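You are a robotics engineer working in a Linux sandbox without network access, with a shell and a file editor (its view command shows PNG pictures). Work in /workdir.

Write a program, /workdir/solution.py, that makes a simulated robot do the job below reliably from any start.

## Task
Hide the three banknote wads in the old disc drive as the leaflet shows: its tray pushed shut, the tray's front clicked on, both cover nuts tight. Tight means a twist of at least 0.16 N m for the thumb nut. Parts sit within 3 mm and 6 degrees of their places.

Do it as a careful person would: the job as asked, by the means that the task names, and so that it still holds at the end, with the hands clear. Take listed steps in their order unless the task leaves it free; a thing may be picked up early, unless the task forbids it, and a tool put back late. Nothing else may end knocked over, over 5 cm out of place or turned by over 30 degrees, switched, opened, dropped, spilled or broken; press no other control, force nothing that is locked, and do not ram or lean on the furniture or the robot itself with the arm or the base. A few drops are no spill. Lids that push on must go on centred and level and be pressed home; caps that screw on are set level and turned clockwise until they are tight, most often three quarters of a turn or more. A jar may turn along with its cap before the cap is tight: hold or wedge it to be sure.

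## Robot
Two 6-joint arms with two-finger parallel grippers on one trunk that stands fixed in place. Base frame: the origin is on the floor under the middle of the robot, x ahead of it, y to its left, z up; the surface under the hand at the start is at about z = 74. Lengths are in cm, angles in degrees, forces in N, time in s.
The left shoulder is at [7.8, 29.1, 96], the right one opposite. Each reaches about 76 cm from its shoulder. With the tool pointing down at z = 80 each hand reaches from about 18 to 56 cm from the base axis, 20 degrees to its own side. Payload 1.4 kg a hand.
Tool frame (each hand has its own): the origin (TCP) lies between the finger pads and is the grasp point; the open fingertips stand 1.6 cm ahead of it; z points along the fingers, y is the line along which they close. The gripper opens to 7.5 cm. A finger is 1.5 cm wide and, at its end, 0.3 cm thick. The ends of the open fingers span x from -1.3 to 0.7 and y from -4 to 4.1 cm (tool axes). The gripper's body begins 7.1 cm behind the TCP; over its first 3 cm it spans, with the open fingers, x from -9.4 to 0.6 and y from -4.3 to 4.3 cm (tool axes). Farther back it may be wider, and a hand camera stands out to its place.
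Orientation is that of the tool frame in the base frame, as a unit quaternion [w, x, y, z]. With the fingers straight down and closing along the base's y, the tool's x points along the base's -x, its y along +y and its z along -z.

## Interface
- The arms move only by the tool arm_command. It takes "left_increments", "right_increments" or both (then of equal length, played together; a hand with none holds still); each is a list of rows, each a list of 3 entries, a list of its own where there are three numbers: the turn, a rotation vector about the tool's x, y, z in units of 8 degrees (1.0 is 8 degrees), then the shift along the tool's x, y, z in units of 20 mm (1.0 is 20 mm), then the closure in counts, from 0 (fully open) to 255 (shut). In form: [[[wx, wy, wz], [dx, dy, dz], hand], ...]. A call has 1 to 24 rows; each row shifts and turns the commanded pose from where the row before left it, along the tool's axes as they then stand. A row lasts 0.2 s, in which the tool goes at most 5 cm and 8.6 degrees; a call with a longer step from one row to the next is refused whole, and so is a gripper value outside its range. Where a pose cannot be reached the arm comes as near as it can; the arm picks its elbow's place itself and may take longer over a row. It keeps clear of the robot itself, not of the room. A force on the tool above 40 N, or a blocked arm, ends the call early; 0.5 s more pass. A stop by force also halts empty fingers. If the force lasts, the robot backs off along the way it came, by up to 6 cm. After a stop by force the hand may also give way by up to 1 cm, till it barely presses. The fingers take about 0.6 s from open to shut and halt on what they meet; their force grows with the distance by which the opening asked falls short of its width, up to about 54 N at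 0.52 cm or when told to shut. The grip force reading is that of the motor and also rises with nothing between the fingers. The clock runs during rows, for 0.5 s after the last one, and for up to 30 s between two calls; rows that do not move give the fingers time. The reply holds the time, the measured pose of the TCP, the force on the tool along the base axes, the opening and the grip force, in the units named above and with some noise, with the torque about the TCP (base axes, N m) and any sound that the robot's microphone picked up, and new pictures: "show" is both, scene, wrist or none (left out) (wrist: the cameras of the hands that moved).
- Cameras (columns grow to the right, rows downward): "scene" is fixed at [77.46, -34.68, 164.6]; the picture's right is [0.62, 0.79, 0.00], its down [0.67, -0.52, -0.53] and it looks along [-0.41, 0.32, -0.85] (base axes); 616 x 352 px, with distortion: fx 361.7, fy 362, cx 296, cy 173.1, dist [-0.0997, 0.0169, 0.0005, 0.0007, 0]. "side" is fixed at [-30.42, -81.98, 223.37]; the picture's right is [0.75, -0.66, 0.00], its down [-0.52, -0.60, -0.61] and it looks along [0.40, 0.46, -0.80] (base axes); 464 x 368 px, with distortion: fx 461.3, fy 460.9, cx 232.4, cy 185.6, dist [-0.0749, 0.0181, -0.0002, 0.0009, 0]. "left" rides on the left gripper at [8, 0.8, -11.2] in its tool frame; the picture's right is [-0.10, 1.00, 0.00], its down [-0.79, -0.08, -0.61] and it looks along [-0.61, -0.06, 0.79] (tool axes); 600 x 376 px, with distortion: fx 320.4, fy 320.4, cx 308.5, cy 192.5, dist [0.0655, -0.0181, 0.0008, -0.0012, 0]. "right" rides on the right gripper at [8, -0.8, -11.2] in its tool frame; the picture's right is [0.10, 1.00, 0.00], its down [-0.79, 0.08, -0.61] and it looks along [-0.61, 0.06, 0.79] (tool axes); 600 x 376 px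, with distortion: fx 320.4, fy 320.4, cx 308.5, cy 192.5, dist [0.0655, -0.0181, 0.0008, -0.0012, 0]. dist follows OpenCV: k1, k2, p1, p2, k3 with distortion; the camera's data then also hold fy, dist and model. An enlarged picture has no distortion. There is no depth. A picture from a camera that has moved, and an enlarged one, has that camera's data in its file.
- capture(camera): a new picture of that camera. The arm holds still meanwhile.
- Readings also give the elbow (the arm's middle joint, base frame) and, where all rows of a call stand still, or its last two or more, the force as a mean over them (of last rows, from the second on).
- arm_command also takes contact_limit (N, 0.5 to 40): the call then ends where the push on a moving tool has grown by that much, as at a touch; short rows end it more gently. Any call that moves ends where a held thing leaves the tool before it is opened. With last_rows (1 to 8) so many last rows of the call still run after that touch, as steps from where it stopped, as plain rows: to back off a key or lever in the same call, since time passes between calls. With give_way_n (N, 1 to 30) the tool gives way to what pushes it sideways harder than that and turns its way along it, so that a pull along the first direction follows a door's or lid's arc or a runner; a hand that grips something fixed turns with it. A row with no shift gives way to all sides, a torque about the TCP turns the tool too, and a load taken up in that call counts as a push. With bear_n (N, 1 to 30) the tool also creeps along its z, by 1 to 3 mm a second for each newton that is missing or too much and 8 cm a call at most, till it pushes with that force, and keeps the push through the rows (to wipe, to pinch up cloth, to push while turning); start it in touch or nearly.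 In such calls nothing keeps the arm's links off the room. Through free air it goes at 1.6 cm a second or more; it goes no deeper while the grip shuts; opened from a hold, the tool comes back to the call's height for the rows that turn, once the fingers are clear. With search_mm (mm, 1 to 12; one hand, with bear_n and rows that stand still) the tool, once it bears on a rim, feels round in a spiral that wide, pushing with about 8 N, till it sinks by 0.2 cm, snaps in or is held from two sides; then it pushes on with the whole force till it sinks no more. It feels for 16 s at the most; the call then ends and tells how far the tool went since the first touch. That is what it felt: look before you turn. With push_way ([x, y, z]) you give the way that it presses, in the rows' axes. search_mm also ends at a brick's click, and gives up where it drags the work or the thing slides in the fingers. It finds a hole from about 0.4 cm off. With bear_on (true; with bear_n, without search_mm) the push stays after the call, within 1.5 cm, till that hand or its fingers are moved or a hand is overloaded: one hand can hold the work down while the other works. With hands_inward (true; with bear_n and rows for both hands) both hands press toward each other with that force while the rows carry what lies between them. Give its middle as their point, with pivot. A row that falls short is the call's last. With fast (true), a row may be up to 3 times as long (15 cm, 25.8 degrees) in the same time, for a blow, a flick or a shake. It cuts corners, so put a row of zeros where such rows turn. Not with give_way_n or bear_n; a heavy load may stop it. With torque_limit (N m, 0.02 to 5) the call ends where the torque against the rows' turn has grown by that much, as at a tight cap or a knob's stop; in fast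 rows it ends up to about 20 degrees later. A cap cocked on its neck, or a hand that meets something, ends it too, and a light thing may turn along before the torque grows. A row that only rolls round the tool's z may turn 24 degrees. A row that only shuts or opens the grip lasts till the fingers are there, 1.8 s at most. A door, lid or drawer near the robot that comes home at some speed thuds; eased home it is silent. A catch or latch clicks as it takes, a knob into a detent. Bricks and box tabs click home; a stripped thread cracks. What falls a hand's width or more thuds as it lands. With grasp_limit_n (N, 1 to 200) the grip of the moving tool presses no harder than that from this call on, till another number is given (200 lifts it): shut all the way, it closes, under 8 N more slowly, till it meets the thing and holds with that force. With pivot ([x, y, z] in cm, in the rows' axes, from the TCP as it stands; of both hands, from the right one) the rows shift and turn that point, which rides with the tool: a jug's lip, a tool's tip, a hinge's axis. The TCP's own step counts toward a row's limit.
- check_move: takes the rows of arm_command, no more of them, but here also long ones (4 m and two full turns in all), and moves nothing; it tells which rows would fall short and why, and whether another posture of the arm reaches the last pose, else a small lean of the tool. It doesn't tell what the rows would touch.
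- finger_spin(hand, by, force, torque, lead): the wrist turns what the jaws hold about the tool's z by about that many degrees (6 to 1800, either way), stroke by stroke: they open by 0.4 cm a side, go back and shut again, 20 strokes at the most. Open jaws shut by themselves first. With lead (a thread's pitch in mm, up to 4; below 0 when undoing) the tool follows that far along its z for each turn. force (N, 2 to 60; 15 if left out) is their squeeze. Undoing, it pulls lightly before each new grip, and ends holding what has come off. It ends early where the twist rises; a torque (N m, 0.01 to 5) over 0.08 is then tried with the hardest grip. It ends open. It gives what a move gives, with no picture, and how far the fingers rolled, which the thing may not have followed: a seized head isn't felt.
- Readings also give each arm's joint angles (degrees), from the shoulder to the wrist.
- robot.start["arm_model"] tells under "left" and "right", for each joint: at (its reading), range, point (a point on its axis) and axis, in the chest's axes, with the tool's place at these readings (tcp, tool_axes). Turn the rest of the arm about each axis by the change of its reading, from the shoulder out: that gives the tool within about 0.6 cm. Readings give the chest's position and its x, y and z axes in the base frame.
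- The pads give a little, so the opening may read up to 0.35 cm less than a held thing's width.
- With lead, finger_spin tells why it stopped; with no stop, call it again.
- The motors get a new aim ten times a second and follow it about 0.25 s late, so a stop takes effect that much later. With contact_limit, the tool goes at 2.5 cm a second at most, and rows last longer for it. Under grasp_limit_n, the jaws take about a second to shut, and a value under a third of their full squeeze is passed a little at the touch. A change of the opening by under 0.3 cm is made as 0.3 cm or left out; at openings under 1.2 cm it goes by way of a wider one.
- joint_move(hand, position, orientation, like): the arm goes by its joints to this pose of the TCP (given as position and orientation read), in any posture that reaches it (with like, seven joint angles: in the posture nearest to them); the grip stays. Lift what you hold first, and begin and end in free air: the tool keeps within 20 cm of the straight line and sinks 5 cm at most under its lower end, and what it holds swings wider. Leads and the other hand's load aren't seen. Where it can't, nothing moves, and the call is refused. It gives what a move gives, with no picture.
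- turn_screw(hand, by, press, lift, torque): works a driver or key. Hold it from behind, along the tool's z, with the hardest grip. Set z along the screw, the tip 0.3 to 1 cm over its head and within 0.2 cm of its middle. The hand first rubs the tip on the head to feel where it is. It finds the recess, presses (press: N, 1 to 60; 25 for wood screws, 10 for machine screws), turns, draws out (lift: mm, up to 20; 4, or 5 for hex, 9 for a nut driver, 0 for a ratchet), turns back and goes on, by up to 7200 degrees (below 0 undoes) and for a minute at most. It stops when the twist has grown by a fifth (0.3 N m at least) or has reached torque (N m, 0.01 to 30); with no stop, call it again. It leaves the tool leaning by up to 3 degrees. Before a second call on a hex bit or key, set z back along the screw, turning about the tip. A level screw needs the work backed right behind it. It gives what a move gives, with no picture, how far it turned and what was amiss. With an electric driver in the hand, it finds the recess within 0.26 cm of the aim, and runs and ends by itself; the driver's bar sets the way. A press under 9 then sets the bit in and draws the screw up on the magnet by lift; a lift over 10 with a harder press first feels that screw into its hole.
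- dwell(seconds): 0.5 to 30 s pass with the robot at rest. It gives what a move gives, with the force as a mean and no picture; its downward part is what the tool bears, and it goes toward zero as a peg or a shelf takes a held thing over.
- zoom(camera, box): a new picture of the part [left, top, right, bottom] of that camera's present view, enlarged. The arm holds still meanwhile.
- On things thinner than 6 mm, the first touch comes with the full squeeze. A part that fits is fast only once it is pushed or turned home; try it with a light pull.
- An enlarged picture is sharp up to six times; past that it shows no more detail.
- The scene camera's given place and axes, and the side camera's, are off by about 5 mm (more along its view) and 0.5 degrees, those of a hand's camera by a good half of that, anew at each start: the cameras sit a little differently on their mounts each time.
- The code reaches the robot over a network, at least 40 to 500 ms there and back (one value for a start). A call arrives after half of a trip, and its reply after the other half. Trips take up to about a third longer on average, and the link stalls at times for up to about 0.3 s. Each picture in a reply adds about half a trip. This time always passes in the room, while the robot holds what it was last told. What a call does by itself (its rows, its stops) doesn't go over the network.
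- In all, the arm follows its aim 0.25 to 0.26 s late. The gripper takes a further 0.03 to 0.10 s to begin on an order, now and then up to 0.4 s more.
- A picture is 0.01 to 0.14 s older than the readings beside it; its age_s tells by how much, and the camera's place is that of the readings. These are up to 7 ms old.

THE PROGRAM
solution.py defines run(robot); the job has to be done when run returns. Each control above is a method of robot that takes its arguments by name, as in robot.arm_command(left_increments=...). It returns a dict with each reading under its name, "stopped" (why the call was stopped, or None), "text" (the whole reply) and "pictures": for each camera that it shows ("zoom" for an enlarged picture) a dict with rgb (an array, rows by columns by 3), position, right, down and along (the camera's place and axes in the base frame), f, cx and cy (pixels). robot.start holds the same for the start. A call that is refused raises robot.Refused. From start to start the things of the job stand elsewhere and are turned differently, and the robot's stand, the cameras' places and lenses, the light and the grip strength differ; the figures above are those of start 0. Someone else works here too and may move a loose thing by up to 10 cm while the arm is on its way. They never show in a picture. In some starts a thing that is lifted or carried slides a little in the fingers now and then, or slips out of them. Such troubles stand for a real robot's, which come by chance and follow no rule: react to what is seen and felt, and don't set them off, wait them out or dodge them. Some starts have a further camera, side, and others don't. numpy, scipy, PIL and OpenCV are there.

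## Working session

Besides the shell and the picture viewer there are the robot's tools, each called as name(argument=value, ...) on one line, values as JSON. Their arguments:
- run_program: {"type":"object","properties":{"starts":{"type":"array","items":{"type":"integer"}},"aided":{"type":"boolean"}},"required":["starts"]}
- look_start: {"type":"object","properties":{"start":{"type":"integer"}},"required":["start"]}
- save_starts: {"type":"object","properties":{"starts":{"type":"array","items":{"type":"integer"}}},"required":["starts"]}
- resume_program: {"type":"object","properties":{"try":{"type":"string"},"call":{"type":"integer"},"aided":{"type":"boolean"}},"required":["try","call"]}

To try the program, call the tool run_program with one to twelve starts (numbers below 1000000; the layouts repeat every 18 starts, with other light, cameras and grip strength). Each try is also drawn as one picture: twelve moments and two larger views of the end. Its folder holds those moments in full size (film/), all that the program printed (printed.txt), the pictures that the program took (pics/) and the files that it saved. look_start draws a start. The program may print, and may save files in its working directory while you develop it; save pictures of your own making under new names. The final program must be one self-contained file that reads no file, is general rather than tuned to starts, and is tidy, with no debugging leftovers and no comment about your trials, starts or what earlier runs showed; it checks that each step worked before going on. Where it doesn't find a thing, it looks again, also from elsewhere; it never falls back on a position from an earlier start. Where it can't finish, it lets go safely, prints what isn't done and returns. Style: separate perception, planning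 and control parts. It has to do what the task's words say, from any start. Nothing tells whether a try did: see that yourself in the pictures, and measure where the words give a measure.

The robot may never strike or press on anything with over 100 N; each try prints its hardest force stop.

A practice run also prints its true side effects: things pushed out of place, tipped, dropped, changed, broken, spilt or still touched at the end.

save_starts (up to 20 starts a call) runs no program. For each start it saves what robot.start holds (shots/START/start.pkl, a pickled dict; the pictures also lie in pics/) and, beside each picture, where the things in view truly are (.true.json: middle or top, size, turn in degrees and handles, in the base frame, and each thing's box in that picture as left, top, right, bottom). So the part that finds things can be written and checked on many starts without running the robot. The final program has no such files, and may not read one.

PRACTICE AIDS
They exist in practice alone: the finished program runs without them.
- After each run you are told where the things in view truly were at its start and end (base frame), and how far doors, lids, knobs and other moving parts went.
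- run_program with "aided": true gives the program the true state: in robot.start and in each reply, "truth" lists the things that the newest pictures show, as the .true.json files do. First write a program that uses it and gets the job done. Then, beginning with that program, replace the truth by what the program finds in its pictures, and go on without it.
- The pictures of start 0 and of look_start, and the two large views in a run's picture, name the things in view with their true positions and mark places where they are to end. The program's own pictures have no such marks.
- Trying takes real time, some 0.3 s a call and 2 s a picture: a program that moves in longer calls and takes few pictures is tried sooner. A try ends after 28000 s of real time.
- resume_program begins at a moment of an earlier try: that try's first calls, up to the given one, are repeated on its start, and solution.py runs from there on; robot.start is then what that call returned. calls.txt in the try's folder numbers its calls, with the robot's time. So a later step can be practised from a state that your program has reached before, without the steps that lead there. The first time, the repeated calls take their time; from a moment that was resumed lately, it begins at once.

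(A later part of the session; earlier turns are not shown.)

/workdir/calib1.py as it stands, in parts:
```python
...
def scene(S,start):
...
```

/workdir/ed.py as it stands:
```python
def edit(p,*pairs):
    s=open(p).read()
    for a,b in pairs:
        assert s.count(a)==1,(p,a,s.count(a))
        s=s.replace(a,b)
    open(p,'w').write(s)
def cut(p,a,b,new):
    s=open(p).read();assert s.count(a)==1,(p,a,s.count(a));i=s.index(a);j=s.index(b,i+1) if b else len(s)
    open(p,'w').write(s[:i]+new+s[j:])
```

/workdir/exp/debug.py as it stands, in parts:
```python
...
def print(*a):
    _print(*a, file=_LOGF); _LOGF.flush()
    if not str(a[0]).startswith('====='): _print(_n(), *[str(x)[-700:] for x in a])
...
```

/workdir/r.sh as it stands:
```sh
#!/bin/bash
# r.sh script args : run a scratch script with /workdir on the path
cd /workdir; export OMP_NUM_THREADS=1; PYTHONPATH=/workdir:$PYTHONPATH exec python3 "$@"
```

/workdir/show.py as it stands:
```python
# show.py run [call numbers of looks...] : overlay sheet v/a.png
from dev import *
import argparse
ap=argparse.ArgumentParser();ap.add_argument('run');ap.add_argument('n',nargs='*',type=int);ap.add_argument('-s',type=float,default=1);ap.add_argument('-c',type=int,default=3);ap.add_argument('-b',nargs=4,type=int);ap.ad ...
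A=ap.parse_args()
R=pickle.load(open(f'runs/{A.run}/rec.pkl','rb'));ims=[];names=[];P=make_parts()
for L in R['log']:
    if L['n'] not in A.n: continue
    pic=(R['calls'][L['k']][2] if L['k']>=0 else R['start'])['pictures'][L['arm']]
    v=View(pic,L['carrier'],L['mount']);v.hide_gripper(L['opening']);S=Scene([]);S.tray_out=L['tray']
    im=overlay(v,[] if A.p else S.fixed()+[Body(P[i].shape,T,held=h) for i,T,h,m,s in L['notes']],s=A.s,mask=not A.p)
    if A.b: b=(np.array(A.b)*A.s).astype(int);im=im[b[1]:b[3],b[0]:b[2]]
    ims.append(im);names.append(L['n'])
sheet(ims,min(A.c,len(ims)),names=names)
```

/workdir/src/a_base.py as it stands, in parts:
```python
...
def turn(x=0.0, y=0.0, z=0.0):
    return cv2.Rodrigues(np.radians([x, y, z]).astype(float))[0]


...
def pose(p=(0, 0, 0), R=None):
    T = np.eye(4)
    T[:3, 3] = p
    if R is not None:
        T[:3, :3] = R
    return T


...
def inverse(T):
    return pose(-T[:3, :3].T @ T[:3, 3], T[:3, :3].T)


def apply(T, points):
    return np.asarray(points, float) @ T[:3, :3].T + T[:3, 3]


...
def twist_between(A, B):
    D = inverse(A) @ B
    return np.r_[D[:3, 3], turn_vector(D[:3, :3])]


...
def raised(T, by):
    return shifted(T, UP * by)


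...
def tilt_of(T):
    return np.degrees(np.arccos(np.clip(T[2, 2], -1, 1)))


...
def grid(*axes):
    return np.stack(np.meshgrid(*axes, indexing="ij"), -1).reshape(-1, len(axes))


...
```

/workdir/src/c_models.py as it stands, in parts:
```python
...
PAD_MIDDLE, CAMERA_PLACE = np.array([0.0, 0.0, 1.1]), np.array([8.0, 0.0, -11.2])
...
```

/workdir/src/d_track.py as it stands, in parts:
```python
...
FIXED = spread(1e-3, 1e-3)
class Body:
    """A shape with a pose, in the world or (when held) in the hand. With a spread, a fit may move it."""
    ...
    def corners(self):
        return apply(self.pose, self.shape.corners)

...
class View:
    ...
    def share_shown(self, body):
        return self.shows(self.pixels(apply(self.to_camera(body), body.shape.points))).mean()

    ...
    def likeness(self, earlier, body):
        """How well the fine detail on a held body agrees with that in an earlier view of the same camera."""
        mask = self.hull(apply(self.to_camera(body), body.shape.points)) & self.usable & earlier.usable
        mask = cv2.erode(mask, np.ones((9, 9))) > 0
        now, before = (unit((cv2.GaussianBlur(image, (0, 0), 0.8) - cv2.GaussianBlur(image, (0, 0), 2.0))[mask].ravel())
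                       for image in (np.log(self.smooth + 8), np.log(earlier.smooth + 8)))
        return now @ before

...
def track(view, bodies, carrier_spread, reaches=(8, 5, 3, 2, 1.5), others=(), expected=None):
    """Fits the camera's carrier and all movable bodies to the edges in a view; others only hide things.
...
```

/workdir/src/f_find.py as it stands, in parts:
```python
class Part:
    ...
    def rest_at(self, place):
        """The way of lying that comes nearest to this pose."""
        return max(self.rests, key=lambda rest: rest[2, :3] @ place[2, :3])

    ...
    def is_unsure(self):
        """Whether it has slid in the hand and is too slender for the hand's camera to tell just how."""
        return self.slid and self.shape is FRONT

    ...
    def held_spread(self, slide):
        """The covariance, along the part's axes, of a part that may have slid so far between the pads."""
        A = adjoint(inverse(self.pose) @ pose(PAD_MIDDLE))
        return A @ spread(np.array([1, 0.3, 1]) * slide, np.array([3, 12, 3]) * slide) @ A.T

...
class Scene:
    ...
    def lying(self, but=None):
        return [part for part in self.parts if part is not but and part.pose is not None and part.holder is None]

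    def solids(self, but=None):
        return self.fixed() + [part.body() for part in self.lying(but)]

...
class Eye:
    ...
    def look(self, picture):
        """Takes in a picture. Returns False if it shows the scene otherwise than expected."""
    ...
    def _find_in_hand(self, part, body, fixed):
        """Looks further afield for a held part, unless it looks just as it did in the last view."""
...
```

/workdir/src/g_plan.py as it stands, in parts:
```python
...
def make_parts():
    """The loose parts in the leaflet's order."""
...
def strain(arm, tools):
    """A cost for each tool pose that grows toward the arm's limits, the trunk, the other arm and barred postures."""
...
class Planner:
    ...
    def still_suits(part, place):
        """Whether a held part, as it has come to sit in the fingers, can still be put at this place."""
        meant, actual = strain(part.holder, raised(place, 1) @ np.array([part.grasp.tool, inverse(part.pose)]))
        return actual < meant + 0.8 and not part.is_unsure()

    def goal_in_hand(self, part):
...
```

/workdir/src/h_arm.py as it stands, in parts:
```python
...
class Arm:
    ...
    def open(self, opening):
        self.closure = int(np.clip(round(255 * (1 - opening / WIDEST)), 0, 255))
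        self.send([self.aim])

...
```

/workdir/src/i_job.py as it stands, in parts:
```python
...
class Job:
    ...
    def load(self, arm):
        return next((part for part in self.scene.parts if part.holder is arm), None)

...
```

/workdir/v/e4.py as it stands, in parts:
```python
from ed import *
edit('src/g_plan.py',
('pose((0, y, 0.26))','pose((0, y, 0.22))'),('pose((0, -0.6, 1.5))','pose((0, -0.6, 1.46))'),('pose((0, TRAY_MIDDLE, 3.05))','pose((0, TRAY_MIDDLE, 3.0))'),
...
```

```bash
cd /workdir && cat > t_slides.py <<'E'
# lists in-hand pose jumps in recorded runs
from dev import *
import os
P=make_parts()
for d in sorted(glob.glob('runs/04[0-2]_start*')):
    if not os.path.exists(d+'/rec.pkl'): continue
    R=pickle.load(open(d+'/rec.pkl','rb'));last={};lying={}
    for L in R['log']:
        held=[x for x in L['notes'] if x[2]]
        for i,T,h,m,s in L['notes']:
            if not h: last.pop(i,None);lying[i]=(T,L['carrier'])
        for i,T,h,m,s in held:
            if i in last and last[i][1]==L['arm'] and L['n']-last[i][3]<40: ref=last[i][0];first=0
            else:
                W=L['carrier']@T
                t=tilt_of(W@inverse(P[i].rest_at(W)))
                if t>4: print(d[5:],L['n'],P[i].name,'FIRST tilt %.1f match %.2f/%.0f'%(t,m,s))
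                ref=None
            if ref is not None:
                dd=abs(apply(T,P[i].shape.corners)-apply(ref,P[i].shape.corners)).max()
                if dd>.3: print(d[5:],L['n'],P[i].name,'jump %.2f'%dd,twist_between(ref,T),'match %.2f->%.2f/%.0f'%(last[i][2],m,s))
            last[i]=(T,L['arm'],m,L['n'])
E
./r.sh t_slides.py
```

```text
040_start90 237 tray front FIRST tilt 37.9 match 0.78/48
040_start91 332 tray front FIRST tilt 38.0 match 0.79/45
040_start92 104 thick wad FIRST tilt 14.2 match 0.46/68
040_start92 110 thick wad jump 1.29 [  0.55  -0.04   0.72  -0.01 -12.15  -0.92] match 0.64->0.86/40
040_start92 116 thick wad jump 0.45 [-0.32 -0.   -0.01  0.39 -2.99  1.08] match 0.86->0.88/58
040_start95 54 thick wad FIRST tilt 15.0 match 0.52/73
040_start95 92 thick wad FIRST tilt 12.9 match 0.53/62
040_start95 94 thick wad jump 0.95 [  0.1   -0.01   0.22  -0.24 -15.65  -0.45] match 0.53->0.65/80
040_start95 528 tray front jump 0.33 [ 0.01 -0.14  0.15  1.22  0.14  0.21] match 0.84->0.86/38
040_start96 323 tray front FIRST tilt 37.2 match 0.85/52
040_start96 396 tray front FIRST tilt 37.7 match 0.76/53
040_start97 287 tray front FIRST tilt 37.0 match 0.87/46
040_start97 413 cover jump 0.63 [ 0.02 -0.01 -0.61 -0.01 -0.19  0.05] match 0.88->0.92/86
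040_start98 50 thick wad FIRST tilt 17.7 match 0.58/65
040_start99 330 tray front FIRST tilt 7.5 match 0.75/36
040_start99 460 cover jump 0.40 [-0.01  0.02 -0.44 -0.01 -0.14 -0.18] match 0.90->0.91/66
041_start100 26 thick wad FIRST tilt 5.0 match 0.77/51
041_start100 209 thick wad jump 0.36 [-0.02 -0.02 -0.22 -3.2   0.06  0.01] match 0.35->0.60/54
041_start100 472 tray front FIRST tilt 41.4 match 0.81/46
041_start100 666 thumb nut jump 0.31 [ 0.01 -0.2   0.08  4.64 -0.02  0.02] match 0.87->0.91/27
041_start93 461 thumb nut jump 1.12 [ 0.41  0.02 -0.73 -6.39 11.18  0.14] match 0.05->0.47/41
041_start93 465 thumb nut jump 0.91 [ 0.01 -0.13 -0.94  0.09 -0.18 -0.12] match 0.47->0.77/37
041_start93 470 thumb nut jump 1.24 [-0.26 -0.16 -0.99 -5.16  8.78  0.1 ] match 0.77->0.66/35
041_start93 473 thumb nut jump 0.66 [ 0.15 -0.15 -0.64 -1.09  0.96 -0.22] match 0.66->0.89/32
041_start93 498 thumb nut jump 0.95 [  0.37   0.19  -0.52   5.84 -10.21  -0.26] match 0.89->0.41/32
041_start93 501 thumb nut jump 1.06 [-0.54 -0.34 -0.76 -6.79 11.35  0.24] match 0.41->0.80/31
041_start93 785 thumb nut jump 0.75 [ 0.04  0.36 -0.8   0.85  0.52 -0.04] match 0.07->0.92/37
041_start93 791 thumb nut jump 0.50 [ 0.08  0.22 -0.52  0.86  0.27 -0.12] match 0.92->0.92/36
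041_start93 802 thumb nut jump 0.73 [-0.06  0.26 -0.79  0.88  0.41 -0.06] match 0.92->0.90/38
041_start93 824 thumb nut jump 1.28 [ 0.06  0.09 -1.32  0.65  0.13 -0.12] match 0.01->0.87/37
041_start93 826 thumb nut jump 0.31 [ 0.07  0.   -0.29  0.37 -0.29 -0.05] match 0.87->0.90/36
041_start93 842 thumb nut jump 1.31 [-0.    0.2  -1.39  0.97  0.14 -0.11] match 0.05->0.88/35
041_start93 846 thumb nut jump 0.53 [ 0.07  0.12 -0.53  1.46  0.5  -0.12] match 0.88->0.88/35
041_start93 853 thumb nut jump 0.35 [ 0.21  0.13 -0.33  1.58 -0.18 -0.18] match 0.88->0.88/35
041_start93 856 thumb nut jump 0.56 [ 0.16  0.08 -0.55  1.36  0.06 -0.14] match 0.88->0.88/34
041_start93 879 thumb nut jump 2.09 [-1.02  1.58 -0.54  9.94  6.22 -0.5 ] match 0.88->0.51/29
041_start93 882 thumb nut jump 1.88 [-0.91  1.81 -0.03  9.72  5.01 -0.6 ] match 0.51->0.63/14
041_start93 889 thumb nut jump 1.27 [-0.57  0.99  0.35 10.8   6.52 -0.71] match 0.11->0.46/3
041_start93 964 thumb nut FIRST tilt 7.6 match 0.62/26
041_start93 966 thumb nut jump 0.74 [-0.82  0.09  0.36 -0.36  0.18  0.06] match 0.62->0.85/27
041_start93 981 thumb nut jump 0.60 [-0.31 -0.02  0.54  0.17 -0.17  0.01] match 0.16->0.90/26
041_start93 988 thumb nut jump 0.54 [ 0.13 -0.03 -0.46 -0.09  2.36  0.04] match 0.90->0.42/27
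041_start93 991 thumb nut jump 0.54 [-0.15  0.03  0.45  0.08 -2.35 -0.04] match 0.42->0.16/25
041_start94 23 thick wad FIRST tilt 4.2 match 0.66/68
041_start94 26 thick wad jump 0.32 [ 0.01  0.05 -0.14  4.21 -0.11  0.14] match 0.66->0.81/72
041_start95 24 thick wad jump 0.67 [ 0.05 -0.01 -0.43 -0.07 -4.26 -0.23] match 0.87->0.86/75
041_start95 89 thick wad FIRST tilt 12.7 match 0.58/52
041_start95 91 thick wad jump 0.67 [  0.21   0.01   0.02  -0.06 -12.27  -0.18] match 0.58->0.63/77
041_start97 187 slim wad jump 0.50 [-0.02 -0.   -0.33  0.14 -2.9   0.05] match 0.88->0.79/76
041_start97 243 tray front FIRST tilt 39.4 match 0.85/50
041_start97 276 tray front jump 0.54 [-0.02  0.03 -0.35  1.48 -0.27 -0.13] match 0.75->0.79/37
041_start97 370 cover jump 0.81 [ 0.04  0.   -0.44 -1.89 -0.43 -0.35] match 0.85->0.91/61
041_start97 373 cover jump 0.39 [-0.03 -0.07 -0.21 -0.65  0.56  0.29] match 0.91->0.92/85
042_start104 330 tray front FIRST tilt 39.0 match 0.90/43
042_start104 738 thumb nut jump 0.31 [ 0.1  -0.17  0.   -7.37 -4.22 -0.01] match 0.83->0.87/24
042_start106 84 thick wad FIRST tilt 13.2 match 0.40/79
042_start106 87 thick wad jump 1.16 [  0.18   0.     0.6    0.14 -13.89   0.01] match 0.40->0.84/77
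042_start106 380 cover jump 0.52 [ 0.    0.08 -0.16  2.11 -0.1   0.06] match 0.82->0.76/73
042_start107 847 thumb nut jump 0.41 [-0.28 -0.01 -0.13 -0.18  7.73  0.02] match 0.86->0.77/26
042_start108 245 slim wad jump 0.44 [-0.   -0.   -0.42  0.25 -0.24  0.32] match 0.89->0.79/80
042_start108 323 tray front FIRST tilt 37.6 match 0.75/49
042_start109 268 tray front jump 1.97 [-0.86 -0.39 -0.03 -0.08  0.01 11.06] match 0.77->0.95/40
042_start109 283 tray front FIRST tilt 38.7 match 0.82/47
042_start110 90 thick wad FIRST tilt 13.9 match 0.42/78
042_start110 93 thick wad jump 1.26 [  0.27  -0.04   0.43  -0.42 -18.82  -0.19] match 0.42->0.85/79
042_start110 378 cover jump 0.42 [ 0.03 -0.08 -0.28 -0.71 -0.13  0.26] match 0.90->0.91/61
042_start110 465 thumb nut FIRST tilt 6.8 match 0.79/29
042_start111 22 thick wad jump 0.68 [ 0.01 -0.01 -0.71  0.25  0.03  0.03] match 0.91->0.81/84
042_start111 85 circuit card jump 0.78 [ 0.04  0.03 -0.59  0.58 -0.2   2.7 ] match 0.89->0.73/181
042_start111 307 cover jump 0.45 [-0.01 -0.05 -0.28 -0.93  0.15  0.1 ] match 0.87->0.90/87
042_start113 78 thick wad FIRST tilt 12.4 match 0.54/54
042_start113 84 thick wad jump 0.79 [ 0.21  0.01 -0.03 -0.2  11.64  0.02] match 0.39->0.66/30
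042_start113 409 thick wad FIRST tilt 9.0 match 0.61/25
042_start113 446 thick wad jump 0.55 [ 0.02 -0.   -0.46 -0.08 -2.47  0.17] match 0.87->0.90/78
042_start113 778 cover jump 0.48 [-0.   -0.16 -0.14 -2.46 -0.03 -0.11] match 0.86->0.91/65
042_start113 784 cover jump 0.54 [ 0.05 -0.1  -0.14 -2.27 -0.76 -0.43] match 0.85->0.91/55
042_start113 1076 thumb nut FIRST tilt 8.9 match 0.75/17
042_start113 1079 thumb nut jump 0.61 [ -0.07   0.09   0.13 -10.09  -5.91   0.03] match 0.75->0.85/23
```

```bash
cd /workdir && diff -r src old/src_ctx14c && echo same; (for a in "042_start106 84 380" "042_start110 90 378 465" "042_start108 245" "042_start111 22 85 307"; do SRC=/workdir/old/src_ctx14c ./r.sh replay.py $a; done) > v/l1.txt 2>&1 &
(for a in "042_start113 78 446 778 784" "042_start109 268" "042_start107 847" "042_start104 738"; do SRC=/workdir/old/src_ctx14c ./r.sh replay.py $a; done) > v/l2.txt 2>&1; wait; cat v/l1.txt v/l2.txt; ls -la v/snap_042*; cat r.sh ed.py
```

```text
same
Starting over: stopped in row 13 (right hand): the held thing left the tool; the commanded pose is now the measured one
Starting over: the hand does not get where it should be
Starting over: stopped in row 1 (left hand): the held thing left the tool; the commanded pose is now the measured one
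Starting over: stopped in row 5 (right hand): the held thing left the tool; the commanded pose is now the measured one
Starting over: the drive is not seen where it should be
Starting over: the thumb nut has slid in the fingers
-rw-r--r-- 1 agent agent 56117324 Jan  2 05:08 v/snap_042_start104.pkl
-rw-r--r-- 1 agent agent 48019189 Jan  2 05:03 v/snap_042_start106.pkl
-rw-r--r-- 1 agent agent 46573398 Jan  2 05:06 v/snap_042_start107.pkl
-rw-r--r-- 1 agent agent 24010380 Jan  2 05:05 v/snap_042_start108.pkl
-rw-r--r-- 1 agent agent 29651376 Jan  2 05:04 v/snap_042_start109.pkl
-rw-r--r-- 1 agent agent 88951070 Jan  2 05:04 v/snap_042_start110.pkl
-rw-r--r-- 1 agent agent 60746630 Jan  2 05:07 v/snap_042_start111.pkl
-rw-r--r-- 1 agent agent 96036471 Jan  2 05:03 v/snap_042_start113.pkl
#!/bin/bash
# r.sh script args : run a scratch script with /workdir on the path
cd /workdir; export OMP_NUM_THREADS=1; PYTHONPATH=/workdir:$PYTHONPATH exec python3 "$@"
def edit(p,*pairs):
    s=open(p).read()
    for a,b in pairs:
        assert s.count(a)==1,(p,a,s.count(a))
        s=s.replace(a,b)
    open(p,'w').write(s)
def cut(p,a,b,new):
    s=open(p).read();assert s.count(a)==1,(p,a,s.count(a));i=s.index(a);j=s.index(b,i+1) if b else len(s)
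    open(p,'w').write(s[:i]+new+s[j:])
```

```bash
cd /workdir && diff -r src old/src_ctx14c && echo "src unchanged"; grep -n "_find_in_hand" -A22 src/f_find.py | sed -n 1,70p
```

```text
src unchanged
317:                self._find_in_hand(part, body, fixed)
318-        held = [body for body in parts.values() if body.held]
319-        resting = fixed + [body for body in parts.values() if not body.held and view.share_shown(body) > 0]
320-        self.match = self._place_camera(resting, held, doubt)
321-        in_shade = any(body.shape is COVER for body in held)
322-        placed = self.match >= (0.3 if in_shade else 0.4)
323-        if placed:
324-            arm.filter.learn(view.carrier, view.doubt)
325-        else:
326-            view.carrier = expected
327-        track(view, held, FIXED, others=resting)
328-        for part, body in parts.items():
329-            if placed or body.held:
330-                self._note(part, body)
331-        may_be_hidden = any(part.missed and part.radius > 9 for part in self.scene.parts)
332-        return placed or may_be_hidden or sum(body.seen for body in resting) < 50
333-
334:    def _find_in_hand(self, part, body, fixed):
335-        """Looks further afield for a held part, unless it looks just as it did in the last view."""
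336-        def fit(place, slide, reaches=(7, 5, 3, 2, 1.5)):
337-            trial = Body(part.shape, place, part.doubt + part.held_spread(slide), held=True)
338-            track(self.view, [trial], FIXED, reaches, fixed)
339-            return trial
340-
341-        earlier, part.last_view = part.last_view, self.view
342-        if earlier is not None and self.view.likeness(earlier, body) > 0.8:
343-            return
344-        staying, about = fit(part.pose, 0.06, (3, 2, 1.5)), pose(PAD_MIDDLE)
345-        slides = [about @ pose((x, 0, z), turn(y=angle)) @ inverse(about)
346-                  for x, z, angle in grid((-0.5, 0, 0.5), (0, 0.5), (-12, 0, 12))]
347-        best = max((fit(slide @ part.pose, 0.4) for slide in slides), key=lambda trial: trial.match)
348-        if best.match > max(0.4, staying.match + 0.12):
349-            body.pose, body.spread = best.pose, part.doubt + part.held_spread(0.3)
350-            part.slid |= abs(best.corners() - part.body().corners()).max() > 0.45
351-        else:
352-            body.pose, body.spread = staying.pose, part.doubt + part.held_spread(0.06)
353-
354-    def _place_camera(self, resting, held, doubt):
355-        """Fits the camera to what rests on the table. A held part is blanked out, so that its edges can't mislead."""
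356-        view, usable = self.view, self.view.usable.copy()
```

```bash
cd /workdir && python3 - <<'E'
from ed import *
edit('src/f_find.py',
("""        for part, body in parts.items():
            if body.held:
                self._find_in_hand(part, body, fixed)
        held = [body for body in parts.values() if body.held]
        resting = fixed + [body for body in parts.values() if not body.held and view.share_shown(body) > 0]
""","""        held = [body for body in parts.values() if body.held]
        resting = fixed + [body for body in parts.values() if not body.held and view.share_shown(body) > 0]
        for part, body in parts.items():
            if body.held:
                self._find_in_hand(part, body, resting)
"""),
("""    def _find_in_hand(self, part, body, fixed):
        \"\"\"Looks further afield for a held part, unless it looks just as it did in the last view.\"\"\"
""","""    def _find_in_hand(self, part, body, resting):
        \"\"\"Looks further afield for a held part, unless it looks just as it did in the last view.

        A part seldom turns far between the pads, so a fit counts the less the further it has turned.
        \"\"\"
"""),
("""            track(self.view, [trial], FIXED, reaches, fixed)
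            return trial
""","""            track(self.view, [trial], FIXED, reaches, resting)
            trial.match -= 0.01 * np.linalg.norm(twist_between(part.pose, trial.pose)[3:])
            return trial
"""),
("if best.match > max(0.4, staying.match + 0.12):","if best.match > max(0.45, staying.match + 0.12):"))
E
cat > t_hand.py <<'E'
from replay import *
for fn in sorted(glob.glob('v/snap_042*.pkl')):
    for n,(eye,pic) in pickle.load(open(fn,'rb')).items():
        part=[p for p in eye.scene.parts if p.holder is eye.arm][0];T=part.pose
        eye.look(pic)
        b=Body(part.shape,part.pose,None,True);track(eye.view,[b],FIXED,(1.5,),eye.scene.solids())
        print(fn[11:-4],n,part.name,twist_between(T,part.pose),'match %.2f'%b.match,part.slid)
E
echo OLD; SRC=/workdir/old/src_ctx14c ./r.sh t_hand.py; echo NEW; ./r.sh t_hand.py
```

```text
OLD
start104 738 thumb nut [ 0.1  -0.17  0.   -7.37 -4.22 -0.01] match 0.87 False
start106 84 thick wad [ 0.  0.  0. -0.  0.  0.] match 0.18 True
start106 380 cover [ 0.    0.08 -0.16  2.11 -0.1   0.06] match 0.76 True
start107 847 thumb nut [-0.28 -0.01 -0.13 -0.18  7.73  0.02] match 0.76 False
start108 245 slim wad [-0.   -0.   -0.42  0.25 -0.24  0.32] match 0.79 False
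start109 268 tray front [-0.86 -0.39 -0.03 -0.08  0.01 11.06] match 0.95 True
start110 90 thick wad [0. 0. 0. 0. 0. 0.] match 0.17 True
start110 378 cover [ 0.03 -0.08 -0.28 -0.71 -0.13  0.26] match 0.91 False
start110 465 thumb nut [ -0.01  -0.23  -0.1  -12.4    0.03   0.11] match 0.77 False
start111 22 thick wad [ 0.01 -0.01 -0.71  0.25  0.03  0.03] match 0.82 True
start111 85 circuit card [ 0.04  0.03 -0.59  0.58 -0.2   2.7 ] match 0.74 True
start111 307 cover [-0.01 -0.05 -0.28 -0.93  0.15  0.1 ] match 0.90 False
start113 78 thick wad [-0.25  0.01 -0.62 -0.01 13.    0.02] match 0.54 True
start113 446 thick wad [ 0.02 -0.   -0.46 -0.08 -2.47  0.17] match 0.89 True
start113 778 cover [-0.   -0.16 -0.14 -2.46 -0.03 -0.11] match 0.91 True
start113 784 cover [ 0.05 -0.1  -0.14 -2.27 -0.76 -0.43] match 0.91 True
NEW
start104 738 thumb nut [-0.01  0.03 -0.02 -0.14 -0.05 -0.  ] match 0.66 False
start106 84 thick wad [-0.27 -0.01 -0.19  0.32  0.78  0.09] match 0.87 False
start106 380 cover [ 0.    0.08 -0.16  2.13 -0.06  0.05] match 0.75 True
start107 847 thumb nut [ 0.03  0.   -0.08  0.    0.4   0.  ] match 0.62 False
start108 245 slim wad [-0.   -0.   -0.42  0.25 -0.24  0.32] match 0.79 False
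start109 268 tray front [-0.95 -0.25 -0.02 -0.13  0.09 10.81] match 0.94 True
start110 90 thick wad [-0.43  0.   -0.27  0.31  1.44  0.13] match 0.79 True
start110 378 cover [ 0.03 -0.08 -0.28 -0.71 -0.13  0.26] match 0.91 False
start110 465 thumb nut [-0.01  0.04  0.02 -0.79  0.01  0.  ] match 0.64 False
start111 22 thick wad [ 0.01 -0.01 -0.71  0.25  0.03  0.03] match 0.82 True
start111 85 circuit card [ 0.04  0.03 -0.59  0.58 -0.2   2.7 ] match 0.74 True
start111 307 cover [-0.01 -0.05 -0.28 -0.93  0.15  0.1 ] match 0.90 False
start113 78 thick wad [ 0.    0.   -0.05  0.39  0.29  0.01] match 0.69 False
start113 446 thick wad [ 0.02 -0.   -0.46 -0.08 -2.47  0.17] match 0.89 True
start113 778 cover [-0.   -0.16 -0.14 -2.46 -0.03 -0.11] match 0.91 True
start113 784 cover [ 0.05 -0.1  -0.14 -2.28 -0.76 -0.42] match 0.91 True
```

```bash
cd /workdir && python3 - <<'E'
from ed import *
cut('src/f_find.py','    def _find_in_hand(self','    def _place_camera','''    def _find_in_hand(self, part, body, resting):
        """Looks further afield for a held part, unless it looks just as it did in the last view."""
        def fit(place, slide, reaches=(7, 5, 3, 2, 1.5)):
            trial = Body(part.shape, place, part.doubt + part.held_spread(slide), held=True)
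            track(self.view, [trial], FIXED, reaches, resting)
            return trial

        def shift(trial):
            return abs(trial.corners() - part.body().corners()).max()

        def merit(trial):
            return trial.match - 0.12 * shift(trial)

        earlier, part.last_view = part.last_view, self.view
        if earlier is not None and self.view.likeness(earlier, body) > 0.8:
            return
        staying, about = fit(part.pose, 0.06, (3, 2, 1.5)), pose(PAD_MIDDLE)
        slides = [about @ pose((x, 0, z), turn(y=angle)) @ inverse(about)
                  for x, z, angle in grid((-0.5, 0, 0.5), (0, 0.5), (-12, 0, 12))]
        best = max((fit(slide @ part.pose, 0.4) for slide in slides), key=merit)
        if merit(best) > max(0.42, merit(staying) + 0.1):
            body.pose, body.spread = best.pose, part.doubt + part.held_spread(0.3)
            part.slid |= shift(best) > 0.45
        else:
            body.pose, body.spread = staying.pose, part.doubt + part.held_spread(0.06)

''')
E
./r.sh t_hand.py; ./r.sh show.py 042_start104 736 738 -s 3 -b 220 90 400 230 -c 2; cp v/a.png v/b1.png; grep -E "^ 7[0-4][0-9] " runs/042_start104/log.txt | cut -c1-200 | tail -32
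```

```text
start104 738 thumb nut [ 0.1  -0.17  0.   -7.37 -4.22 -0.01] match 0.87 False
start106 84 thick wad [-0.27 -0.01 -0.19  0.32  0.78  0.09] match 0.87 False
start106 380 cover [-0.    0.05 -0.09  1.22 -0.13  0.06] match 0.71 False
start107 847 thumb nut [-0.29 -0.01 -0.13 -0.17  7.76  0.02] match 0.78 False
start108 245 slim wad [-0.   -0.   -0.42  0.25 -0.24  0.32] match 0.79 False
start109 268 tray front [-0.86 -0.39 -0.03 -0.08  0.01 11.06] match 0.95 True
start110 90 thick wad [-0.43  0.   -0.27  0.31  1.44  0.13] match 0.79 True
start110 378 cover [ 0.03 -0.08 -0.28 -0.71 -0.13  0.26] match 0.91 False
start110 465 thumb nut [ -0.01  -0.23  -0.1  -12.4    0.03   0.11] match 0.77 False
start111 22 thick wad [ 0.01 -0.01 -0.71  0.25  0.03  0.03] match 0.82 True
start111 85 circuit card [ 0.04  0.03 -0.59  0.58 -0.2   2.7 ] match 0.74 True
start111 307 cover [-0.01 -0.05 -0.28 -0.93  0.15  0.1 ] match 0.90 False
start113 78 thick wad [ 0.    0.   -0.05  0.39  0.29  0.01] match 0.69 False
start113 446 thick wad [ 0.02 -0.   -0.46 -0.08 -2.47  0.17] match 0.89 True
start113 778 cover [-0.   -0.16 -0.14 -2.46 -0.03 -0.11] match 0.91 True
start113 784 cover [ 0.05 -0.1  -0.14 -2.28 -0.76 -0.42] match 0.91 True
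 702        lower [4.84 8.70 6.67 y0.0 t152.2] 0 0.06 -> 0.02 (8) [-0.03 -0.02 -0.02  0.04 -0.14 -0.06]
 712        is_tied  -> False (2) 
 712      try_thread  -> False (18) 
 712      fetch thumb nut
 712      fetch  -> [5.20 8.70 4.38 y60.0 t0.0] (0) 
 712      line_up thumb nut [5.17 8.73 4.38 y60.0 t0.0]
 713        look left 0.56 [-0.04 -0.11 -0.   -0.06 -0.05 -0.27] front:0.86/56 cover:0.81/86 nut:0.26/12 nut*:0.82/27[5.37 8.63 5.36 y12.2 t0.9]
 716        settle [4.81 8.73 7.42 y0.0 t152.1] 0.15 1.16 3 -> None (3) [ 0.23  0.08  0.08  0.52  0.26 -0.14]
 717        look left 0.47 [-0.06 -0.16 -0.09  0.1   0.01 -0.42] cover:0.59/51 nut*:0.82/27[5.07 8.53 5.66 y59.8 t0.8]
 721        settle [4.81 8.73 7.41 y0.0 t152.1] 0.06 1.16 -> None (4) [ 0.    0.03 -0.04  0.38  0.46  0.07]
 722        look left 0.46 [ 0.02  0.02 -0.02  0.05 -0.06 -0.01] cover:0.62/49 nut*:0.83/27[5.20 8.71 5.65 y59.8 t0.6]
 722      try_thread thumb nut [5.17 8.73 4.38 y60.0 t0.0]
 726        lower [4.82 8.73 6.66 y0.0 t152.1] 0 0.06 -> -0.02 (4) [ 0.22  0.1   0.02  0.14 -0.53  0.11]
 737        is_tied  -> False (3) 
 737      try_thread  -> False (15) 
 737      fetch thumb nut
 737      fetch  -> [5.20 8.70 4.38 y60.0 t0.0] (0) 
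 737      line_up thumb nut [5.20 8.64 4.38 y60.0 t0.0]
 738        look left 0.63 [-0.05 -0.09 -0.01 -0.03 -0.   -0.2 ] front:0.86/56 cover:0.83/86 nut:0.30/11 nut*:0.87/24[5.58 8.63 5.95 y12.1 t9.1]
 738  regroup 
 739  screw_on thumb nut
 739    start_thread thumb nut
 739      fetch thumb nut
 739        place_aside thumb nut -> [-3.00 31.00 0.00 y120.0 t0.0] (0) 
 739        set_down thumb nut [-3.00 31.00 0.00 y120.0 t0.0]
 742          look left 0.83 [ 0.1  -0.04  0.06 -0.13 -0.22  0.04] nut*:0.88/24[-3.06 30.84 2.01 y120.1 t0.8]
 743          settle [-3.12 30.78 2.62 y60.0 t160.0] 0.15 1.16 3 -> None (1) [ 0.1  -0.06 -0.15  0.08 -0.37 -0.08]
```

```bash
cd /workdir && python3 - <<'E'
from ed import *
edit('src/g_plan.py',
("""        meant, actual = strain(part.holder, raised(place, 1) @ np.array([part.grasp.tool, inverse(part.pose)]))
        return actual < meant + 0.8 and not part.is_unsure()
""","""        tools = raised(place, 1) @ np.array([part.grasp.tool, inverse(part.pose)])
        meant, actual = strain(part.holder, tools)
        return actual < meant + 0.8 and np.linalg.norm(twist_between(*tools)[3:]) < 15 and not part.is_unsure()
"""))
E
cat > t_105.py <<'E'
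from dev import *
R=pickle.load(open(f'runs/{sys.argv[1]}/rec.pkl','rb'))
a,b=int(sys.argv[2]),int(sys.argv[3])
for n,name,T,q,aim,op in R['path']:
    if a<=n<=b:
        r=R['calls'][n-1][2]
        print(n,name,T[:3,3],'aim-q',aim-q,'F',np.array(r[name+'_contact_force']),'pic' if R['calls'][n-1][1].get('show') else '')
E
./r.sh t_105.py 042_start105 250 332; ./r.sh show.py 042_start105 270 287 309 326 -s 1.6 -c 2
```

```text
250 left [ -0.59 -11.25   8.98] aim-q [ 0.15  0.38  0.36 -0.27  0.3   0.21] F [-3.4  2.8 -0.2] pic
251 left [ -0.54 -11.02   7.87] aim-q [ 0.17  1.25 -0.32  0.44  0.51  0.36] F [ 1.2 -1.5  0.3] 
252 left [ -0.58 -10.92   7.65] aim-q [ 0.07  0.19  0.62 -0.61  0.21  0.15] F [-2.8  4.   0.2] pic
253 left [ -0.47 -10.9    6.48] aim-q [ 0.04  0.78  0.78 -0.39  0.48  0.05] F [ 1.8 -2.5  0.4] 
254 left [ -0.56 -10.99   5.99] aim-q [ 0.13  0.7   0.37 -0.21  0.37  0.26] F [-3.4  4.6  0.2] 
255 left [ -0.55 -10.96   6.02] aim-q [ 0.09 -0.    1.05 -0.93  0.19  0.19] F [-4.3  5.2 -0.6] pic
256 left [ -0.33 -10.77   6.12] aim-q [-0.15 -0.99  0.88 -0.05  0.23 -0.2 ] F [ 2.3 -3.  -0.4] 
257 left [ -0.59 -10.82   6.03] aim-q [ 0.1  -0.87  0.49  0.14  0.16 -0.12] F [ 0.5 -1.   0.5] 
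258 left [ -0.59 -10.8    6.02] aim-q [ 0.04 -0.56  0.45 -0.13  0.01 -0.1 ] F [ 0.9 -1.6 -0.4] pic
259 left [ -0.46 -10.65   6.  ] aim-q [-0.09 -1.02  0.74 -0.56  0.39  0.07] F [ 2.4 -4.   0.3] 
260 left [ -0.54 -10.77   5.95] aim-q [ 0.15 -0.77  0.01  0.15  0.29  0.24] F [ 5.  -5.3 -0.7] 
261 left [ -0.54 -10.69   5.92] aim-q [-0.08 -0.99  0.29 -0.15  0.23 -0.08] F [ 3.2 -3.8 -1.2] 
262 left [ -0.54 -10.69   5.89] aim-q [ 0.02 -1.17  0.6  -0.56  0.02 -0.32] F [ 1.2 -1.3 -0.3] 
263 left [ -0.55 -10.67   5.95] aim-q [ 0.04 -0.99  0.41 -0.4   0.07 -0.06] F [ 0.4  0.  -0.6] 
264 left [ -0.42 -10.65   6.04] aim-q [ 0.05 -0.95  0.4  -0.26 -0.02  0.39] F [ 3.3 -3.7 -1. ] 
265 left [ -0.56 -10.74   6.04] aim-q [-0.04 -0.9   0.37 -0.19 -0.45  0.34] F [ 3.6 -1.9 -0.5] 
266 left [ -0.49 -10.69   6.  ] aim-q [-0.14 -1.06  0.6  -0.5  -0.31  0.23] F [ 1.2 -1.6 -0.7] 
267 left [ -0.49 -10.71   6.04] aim-q [ 0.04 -0.81  0.14  0.   -0.2   0.26] F [ 3.3 -4.1 -0.7] 
268 left [ -0.49 -10.73   5.95] aim-q [ 0.01 -0.27 -0.46  0.59 -0.11  0.18] F [ 2.9 -5.1 -1.2] pic
269 left [ -0.51 -10.71   6.03] aim-q [-0.09 -1.    0.44 -0.26  0.32  0.06] F [ 0.1  0.4 -0.1] 
270 left [ -0.51 -10.71   6.02] aim-q [-0.07 -0.55  0.19 -0.09  0.15  0.02] F [ 2.2 -2.6 -0.5] pic
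271 left [ -0.56 -10.73   5.86] aim-q [-0.07  1.13  0.01 -0.24  0.31  0.03] F [-0.3 -0.8  1.9] 
272 left [ -0.55 -10.72   5.85] aim-q [-0.07  1.15  0.37 -0.8   0.42  0.14] F [-1.6  1.   0.3] 
273 left [ -0.55 -10.72   5.84] aim-q [-0.12  1.12  0.35 -0.88  0.64 -0.02] F [-2.9  1.7  0.7] 
274 left [ -0.54 -10.71   5.84] aim-q [-0.16  1.11  0.31 -0.94  0.79 -0.11] F [-2.  -1.3  2.4] 
275 left [ -0.54 -10.71   5.84] aim-q [-0.14  1.1   0.29 -0.99  0.81 -0.12] F [-0.4 -1.1  1.4] 
276 left [ -0.54 -10.71   5.84] aim-q [-0.15  1.09  0.28 -1.02  0.82 -0.12] F [-0.6  0.  -0.2] 
277 left [ -0.49 -10.75   6.58] aim-q [-0.02 -1.37  0.77 -0.77 -0.24  0.09] F [ 3.2 -3.6 -1.8] 
278 left [ -0.45 -10.85   6.61] aim-q [-0.08 -0.63 -0.15  0.28 -0.25 -0.02] F [ 2. -3.  0.] pic
279 left [ -0.55 -10.74   6.04] aim-q [-0.19  1.    0.05  0.19  0.33  0.01] F [-3.2  3.6 -0.2] 
280 left [ -0.6  -10.71   6.07] aim-q [-0.12  0.73 -0.18  0.1   0.15 -0.02] F [-0.3  1.4 -0.5] pic
281 left [ -0.46 -10.84   6.16] aim-q [-0.15  0.34  0.53 -0.26  0.27 -0.13] F [ 1.3 -1.2  1.3] 
282 left [ -0.47 -10.78   6.16] aim-q [-0.06 -0.38  0.72  0.07  0.32 -0.16] F [ 3.3 -5.  -0.1] 
283 left [ -0.62 -10.73   5.97] aim-q [-0.1   0.27  0.14  0.2   0.2  -0.06] F [ 1.4 -1.7  0.2] 
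284 left [ -0.55 -10.69   5.99] aim-q [-0.16 -0.86  0.21 -0.16  0.12  0.13] F [ 1.3  0.2 -0.7] 
285 left [ -0.58 -10.78   6.01] aim-q [-0.11 -0.94  0.3  -0.13  0.09  0.26] F [ 1.3 -2.5 -1. ] 
286 left [ -0.54 -10.67   6.09] aim-q [-0.13 -0.64 -0.04  0.17  0.27  0.29] F [ 4.3 -5.7 -0.6] 
287 left [ -0.55 -10.66   6.  ] aim-q [-0.04 -0.45  0.04  0.07  0.21  0.13] F [ 1.6 -4.  -1. ] pic
288 left [ -0.54 -10.78   6.03] aim-q [-0.18  1.07  0.39 -0.51 -0.02 -0.07] F [-1.1  1.2 -0.2] 
289 left [ -0.5  -10.71   6.03] aim-q [-0.45  1.12  0.59 -0.38 -0.02 -0.32] F [ 0.6 -2.3  2.1] 
290 left [ -0.52 -10.72   6.  ] aim-q [-0.27  1.16  0.53 -0.27 -0.02 -0.2 ] F [-0.5 -0.9  1.9] 
291 left [ -0.52 -10.73   6.  ] aim-q [-0.23  1.17  0.58 -0.33  0.27  0.09] F [ 0.6 -1.8  4.2] 
292 left [ -0.53 -10.71   5.99] aim-q [-0.28  1.32  0.26 -0.03  0.37  0.23] F [ 0.9 -2.9  3.8] 
293 left [ -0.58 -10.72   6.38] aim-q [-0.01 -1.2  -0.22  0.07 -0.04 -0.24] F [-0.5  0.9 -1.1] 
294 left [ -0.51 -10.74   6.37] aim-q [ 0.04 -0.69 -0.25  0.36 -0.01 -0.02] F [ 0.5 -0.2 -1.3] pic
295 left [ -0.37 -11.02   6.31] aim-q [-0.    1.06  0.03  0.13  0.17  0.14] F [-3.5  4.4 -0.3] 
296 left [ -0.64 -10.8    6.  ] aim-q [-0.2   1.26 -0.56  0.73  0.11 -0.07] F [ 3.6 -3.5 -0.1] 
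297 left [ -0.54 -10.68   5.94] aim-q [-0.11  0.29  0.05 -0.88  0.07  0.07] F [-3.1  2.6  0. ] 
298 left [ -0.57 -10.7    5.95] aim-q [-0.11  0.16  0.03 -0.61  0.01 -0.01] F [-3.   2.6 -0.1] pic
299 left [ -0.65 -10.81   5.93] aim-q [-0.08 -0.61 -0.35 -0.44  0.01 -0.05] F [-1.9  3.6 -1.6] 
300 left [ -0.53 -10.72   5.97] aim-q [-0.07 -0.65 -0.29 -0.47  0.41  0.21] F [-0.2  0.  -1.3] 
301 left [ -0.58 -10.77   6.  ] aim-q [ 0.04 -0.27 -0.41 -0.33  0.18  0.15] F [ 2.2 -1.6 -0.7] 
302 left [ -0.59 -10.84   5.95] aim-q [-0.15 -0.06  0.09 -0.71  0.01 -0.02] F [-0.2  0.   0.6] 
303 left [ -0.36 -10.95   6.15] aim-q [-0.14 -0.72  0.02  0.04  0.15  0.06] F [-1.9  2.4 -1.4] 
304 left [ -0.59 -10.78   6.05] aim-q [-0.05  0.51  0.17 -0.07 -0.03  0.17] F [-1.1  0.4 -0.3] 
305 left [ -0.31 -10.97   6.22] aim-q [-0.05  0.99 -0.49  0.52  0.16  0.16] F [-0.8  0.1 -0.3] 
306 left [ -0.37 -10.93   6.13] aim-q [0.04 0.85 0.04 0.67 0.04 0.09] F [ 1.6 -2.5  1.1] 
307 left [ -0.37 -10.92   6.12] aim-q [-0.05  0.41  0.24  0.47 -0.29  0.08] F [-0.8  0.  -0.8] 
308 left [ -0.36 -10.88   6.12] aim-q [-0.03  0.1   0.23  0.45 -0.38  0.07] F [-1.1  0.5 -0.2] 
309 left [ -0.45 -10.86   6.14] aim-q [-0.07  0.06  0.19 -0.1  -0.24 -0.18] F [-0.8  1.7 -1.2] pic
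310 left [ -0.51 -11.07   6.05] aim-q [-0.22  0.96  0.29 -0.25 -0.23 -0.34] F [-3.7  3.   1.3] 
311 left [ -0.27 -10.66   6.04] aim-q [-0.63  1.28  0.3   0.41  0.86 -0.26] F [-3.7  3.   1.4] 
312 left [ -0.52 -11.02   6.09] aim-q [ 0.29  1.19  0.52 -0.12 -1.18  0.15] F [-0.7  1.9  1.8] 
313 left [ -0.27 -10.75   6.07] aim-q [-0.31  1.12  0.64  0.17  0.09 -0.36] F [ 0.2 -1.6  2.2] 
314 left [ -0.53 -11.03   6.06] aim-q [ 0.38  1.27  0.57  0.35 -1.15 -0.03] F [-0.5  2.3  1.5] 
315 left [ -0.42 -10.9    6.56] aim-q [ 0.14 -1.17 -0.11 -0.03  0.06 -0.12] F [-2.1  2.6 -1.3] 
316 left [ -0.39 -11.02   6.68] aim-q [-0.02 -0.36 -0.58  0.68 -0.   -0.1 ] F [ 2.8 -3.2  0.4] pic
317 left [ -0.37 -10.65   6.12] aim-q [-0.36  1.02  0.08  0.23 -0.39 -0.29] F [ 2.6 -3.7  1. ] 
318 left [ -0.38 -10.64   6.1 ] aim-q [-0.19  0.65 -0.14  0.25 -0.3  -0.25] F [ 2.1 -2.7  1.9] pic
319 left [ -0.41 -10.71   6.09] aim-q [-0.22  0.2   0.17 -0.03 -0.08 -0.39] F [ 0.  -0.1 -0.1] 
320 left [ -0.4  -10.71   6.08] aim-q [-0.18  0.15  0.18  0.07 -0.05 -0.39] F [ 0.8 -0.6 -0.6] 
321 left [ -0.42 -10.67   6.1 ] aim-q [-0.15  0.21 -0.39  0.56 -0.04 -0.32] F [ 1.2 -3.3  0.4] 
322 left [ -0.4  -10.68   6.08] aim-q [-0.07  0.01 -0.06  0.25 -0.02 -0.15] F [ 0.6 -0.2 -0.4] pic
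323 left [ -0.35 -10.69   6.09] aim-q [-0.14  0.37 -0.17  0.46 -0.05 -0.11] F [ 1.  -1.8 -0.1] 
324 left [ -0.34 -10.68   6.1 ] aim-q [-0.07  0.19  0.1   0.35 -0.18 -0.14] F [ 0.8 -2.2 -0.4] 
325 left [ -0.37 -10.65   6.05] aim-q [-0.01  0.42 -0.06  0.42 -0.16 -0.3 ] F [-1.6  2.2 -0.6] 
326 left [ -0.38 -10.68   6.1 ] aim-q [-0.03  0.2   0.14 -0.01 -0.13 -0.3 ] F [ 1.9 -3.   0.2] pic
327 left [ -0.39 -10.75   6.1 ] aim-q [-0.2   1.14  0.08 -0.13 -0.13 -0.3 ] F [ 2.3 -3.1  0.9] 
328 left [ -0.34 -10.66   6.11] aim-q [-0.4   1.21  0.28  0.09  0.48 -0.23] F [ 2.  -3.4  0.5] 
329 left [ -0.37 -10.68   6.06] aim-q [-0.14  1.18  0.27  0.11  0.58  0.02] F [-1.6  0.5  1.1] 
330 left [ -0.36 -10.67   6.06] aim-q [-0.19  1.24  0.31  0.07  0.62  0.03] F [-0.2 -0.4  1.7] 
331 left [ -0.35 -10.67   6.07] aim-q [-0.14  1.25  0.35  0.09  0.57  0.06] F [-0.2  0.2  1.7] 
332 left [ -0.41 -10.82   6.76] aim-q [-0.15 -1.27  0.5  -0.54 -0.13 -0.05] F [ 4.3 -4.1 -1.3] 
```

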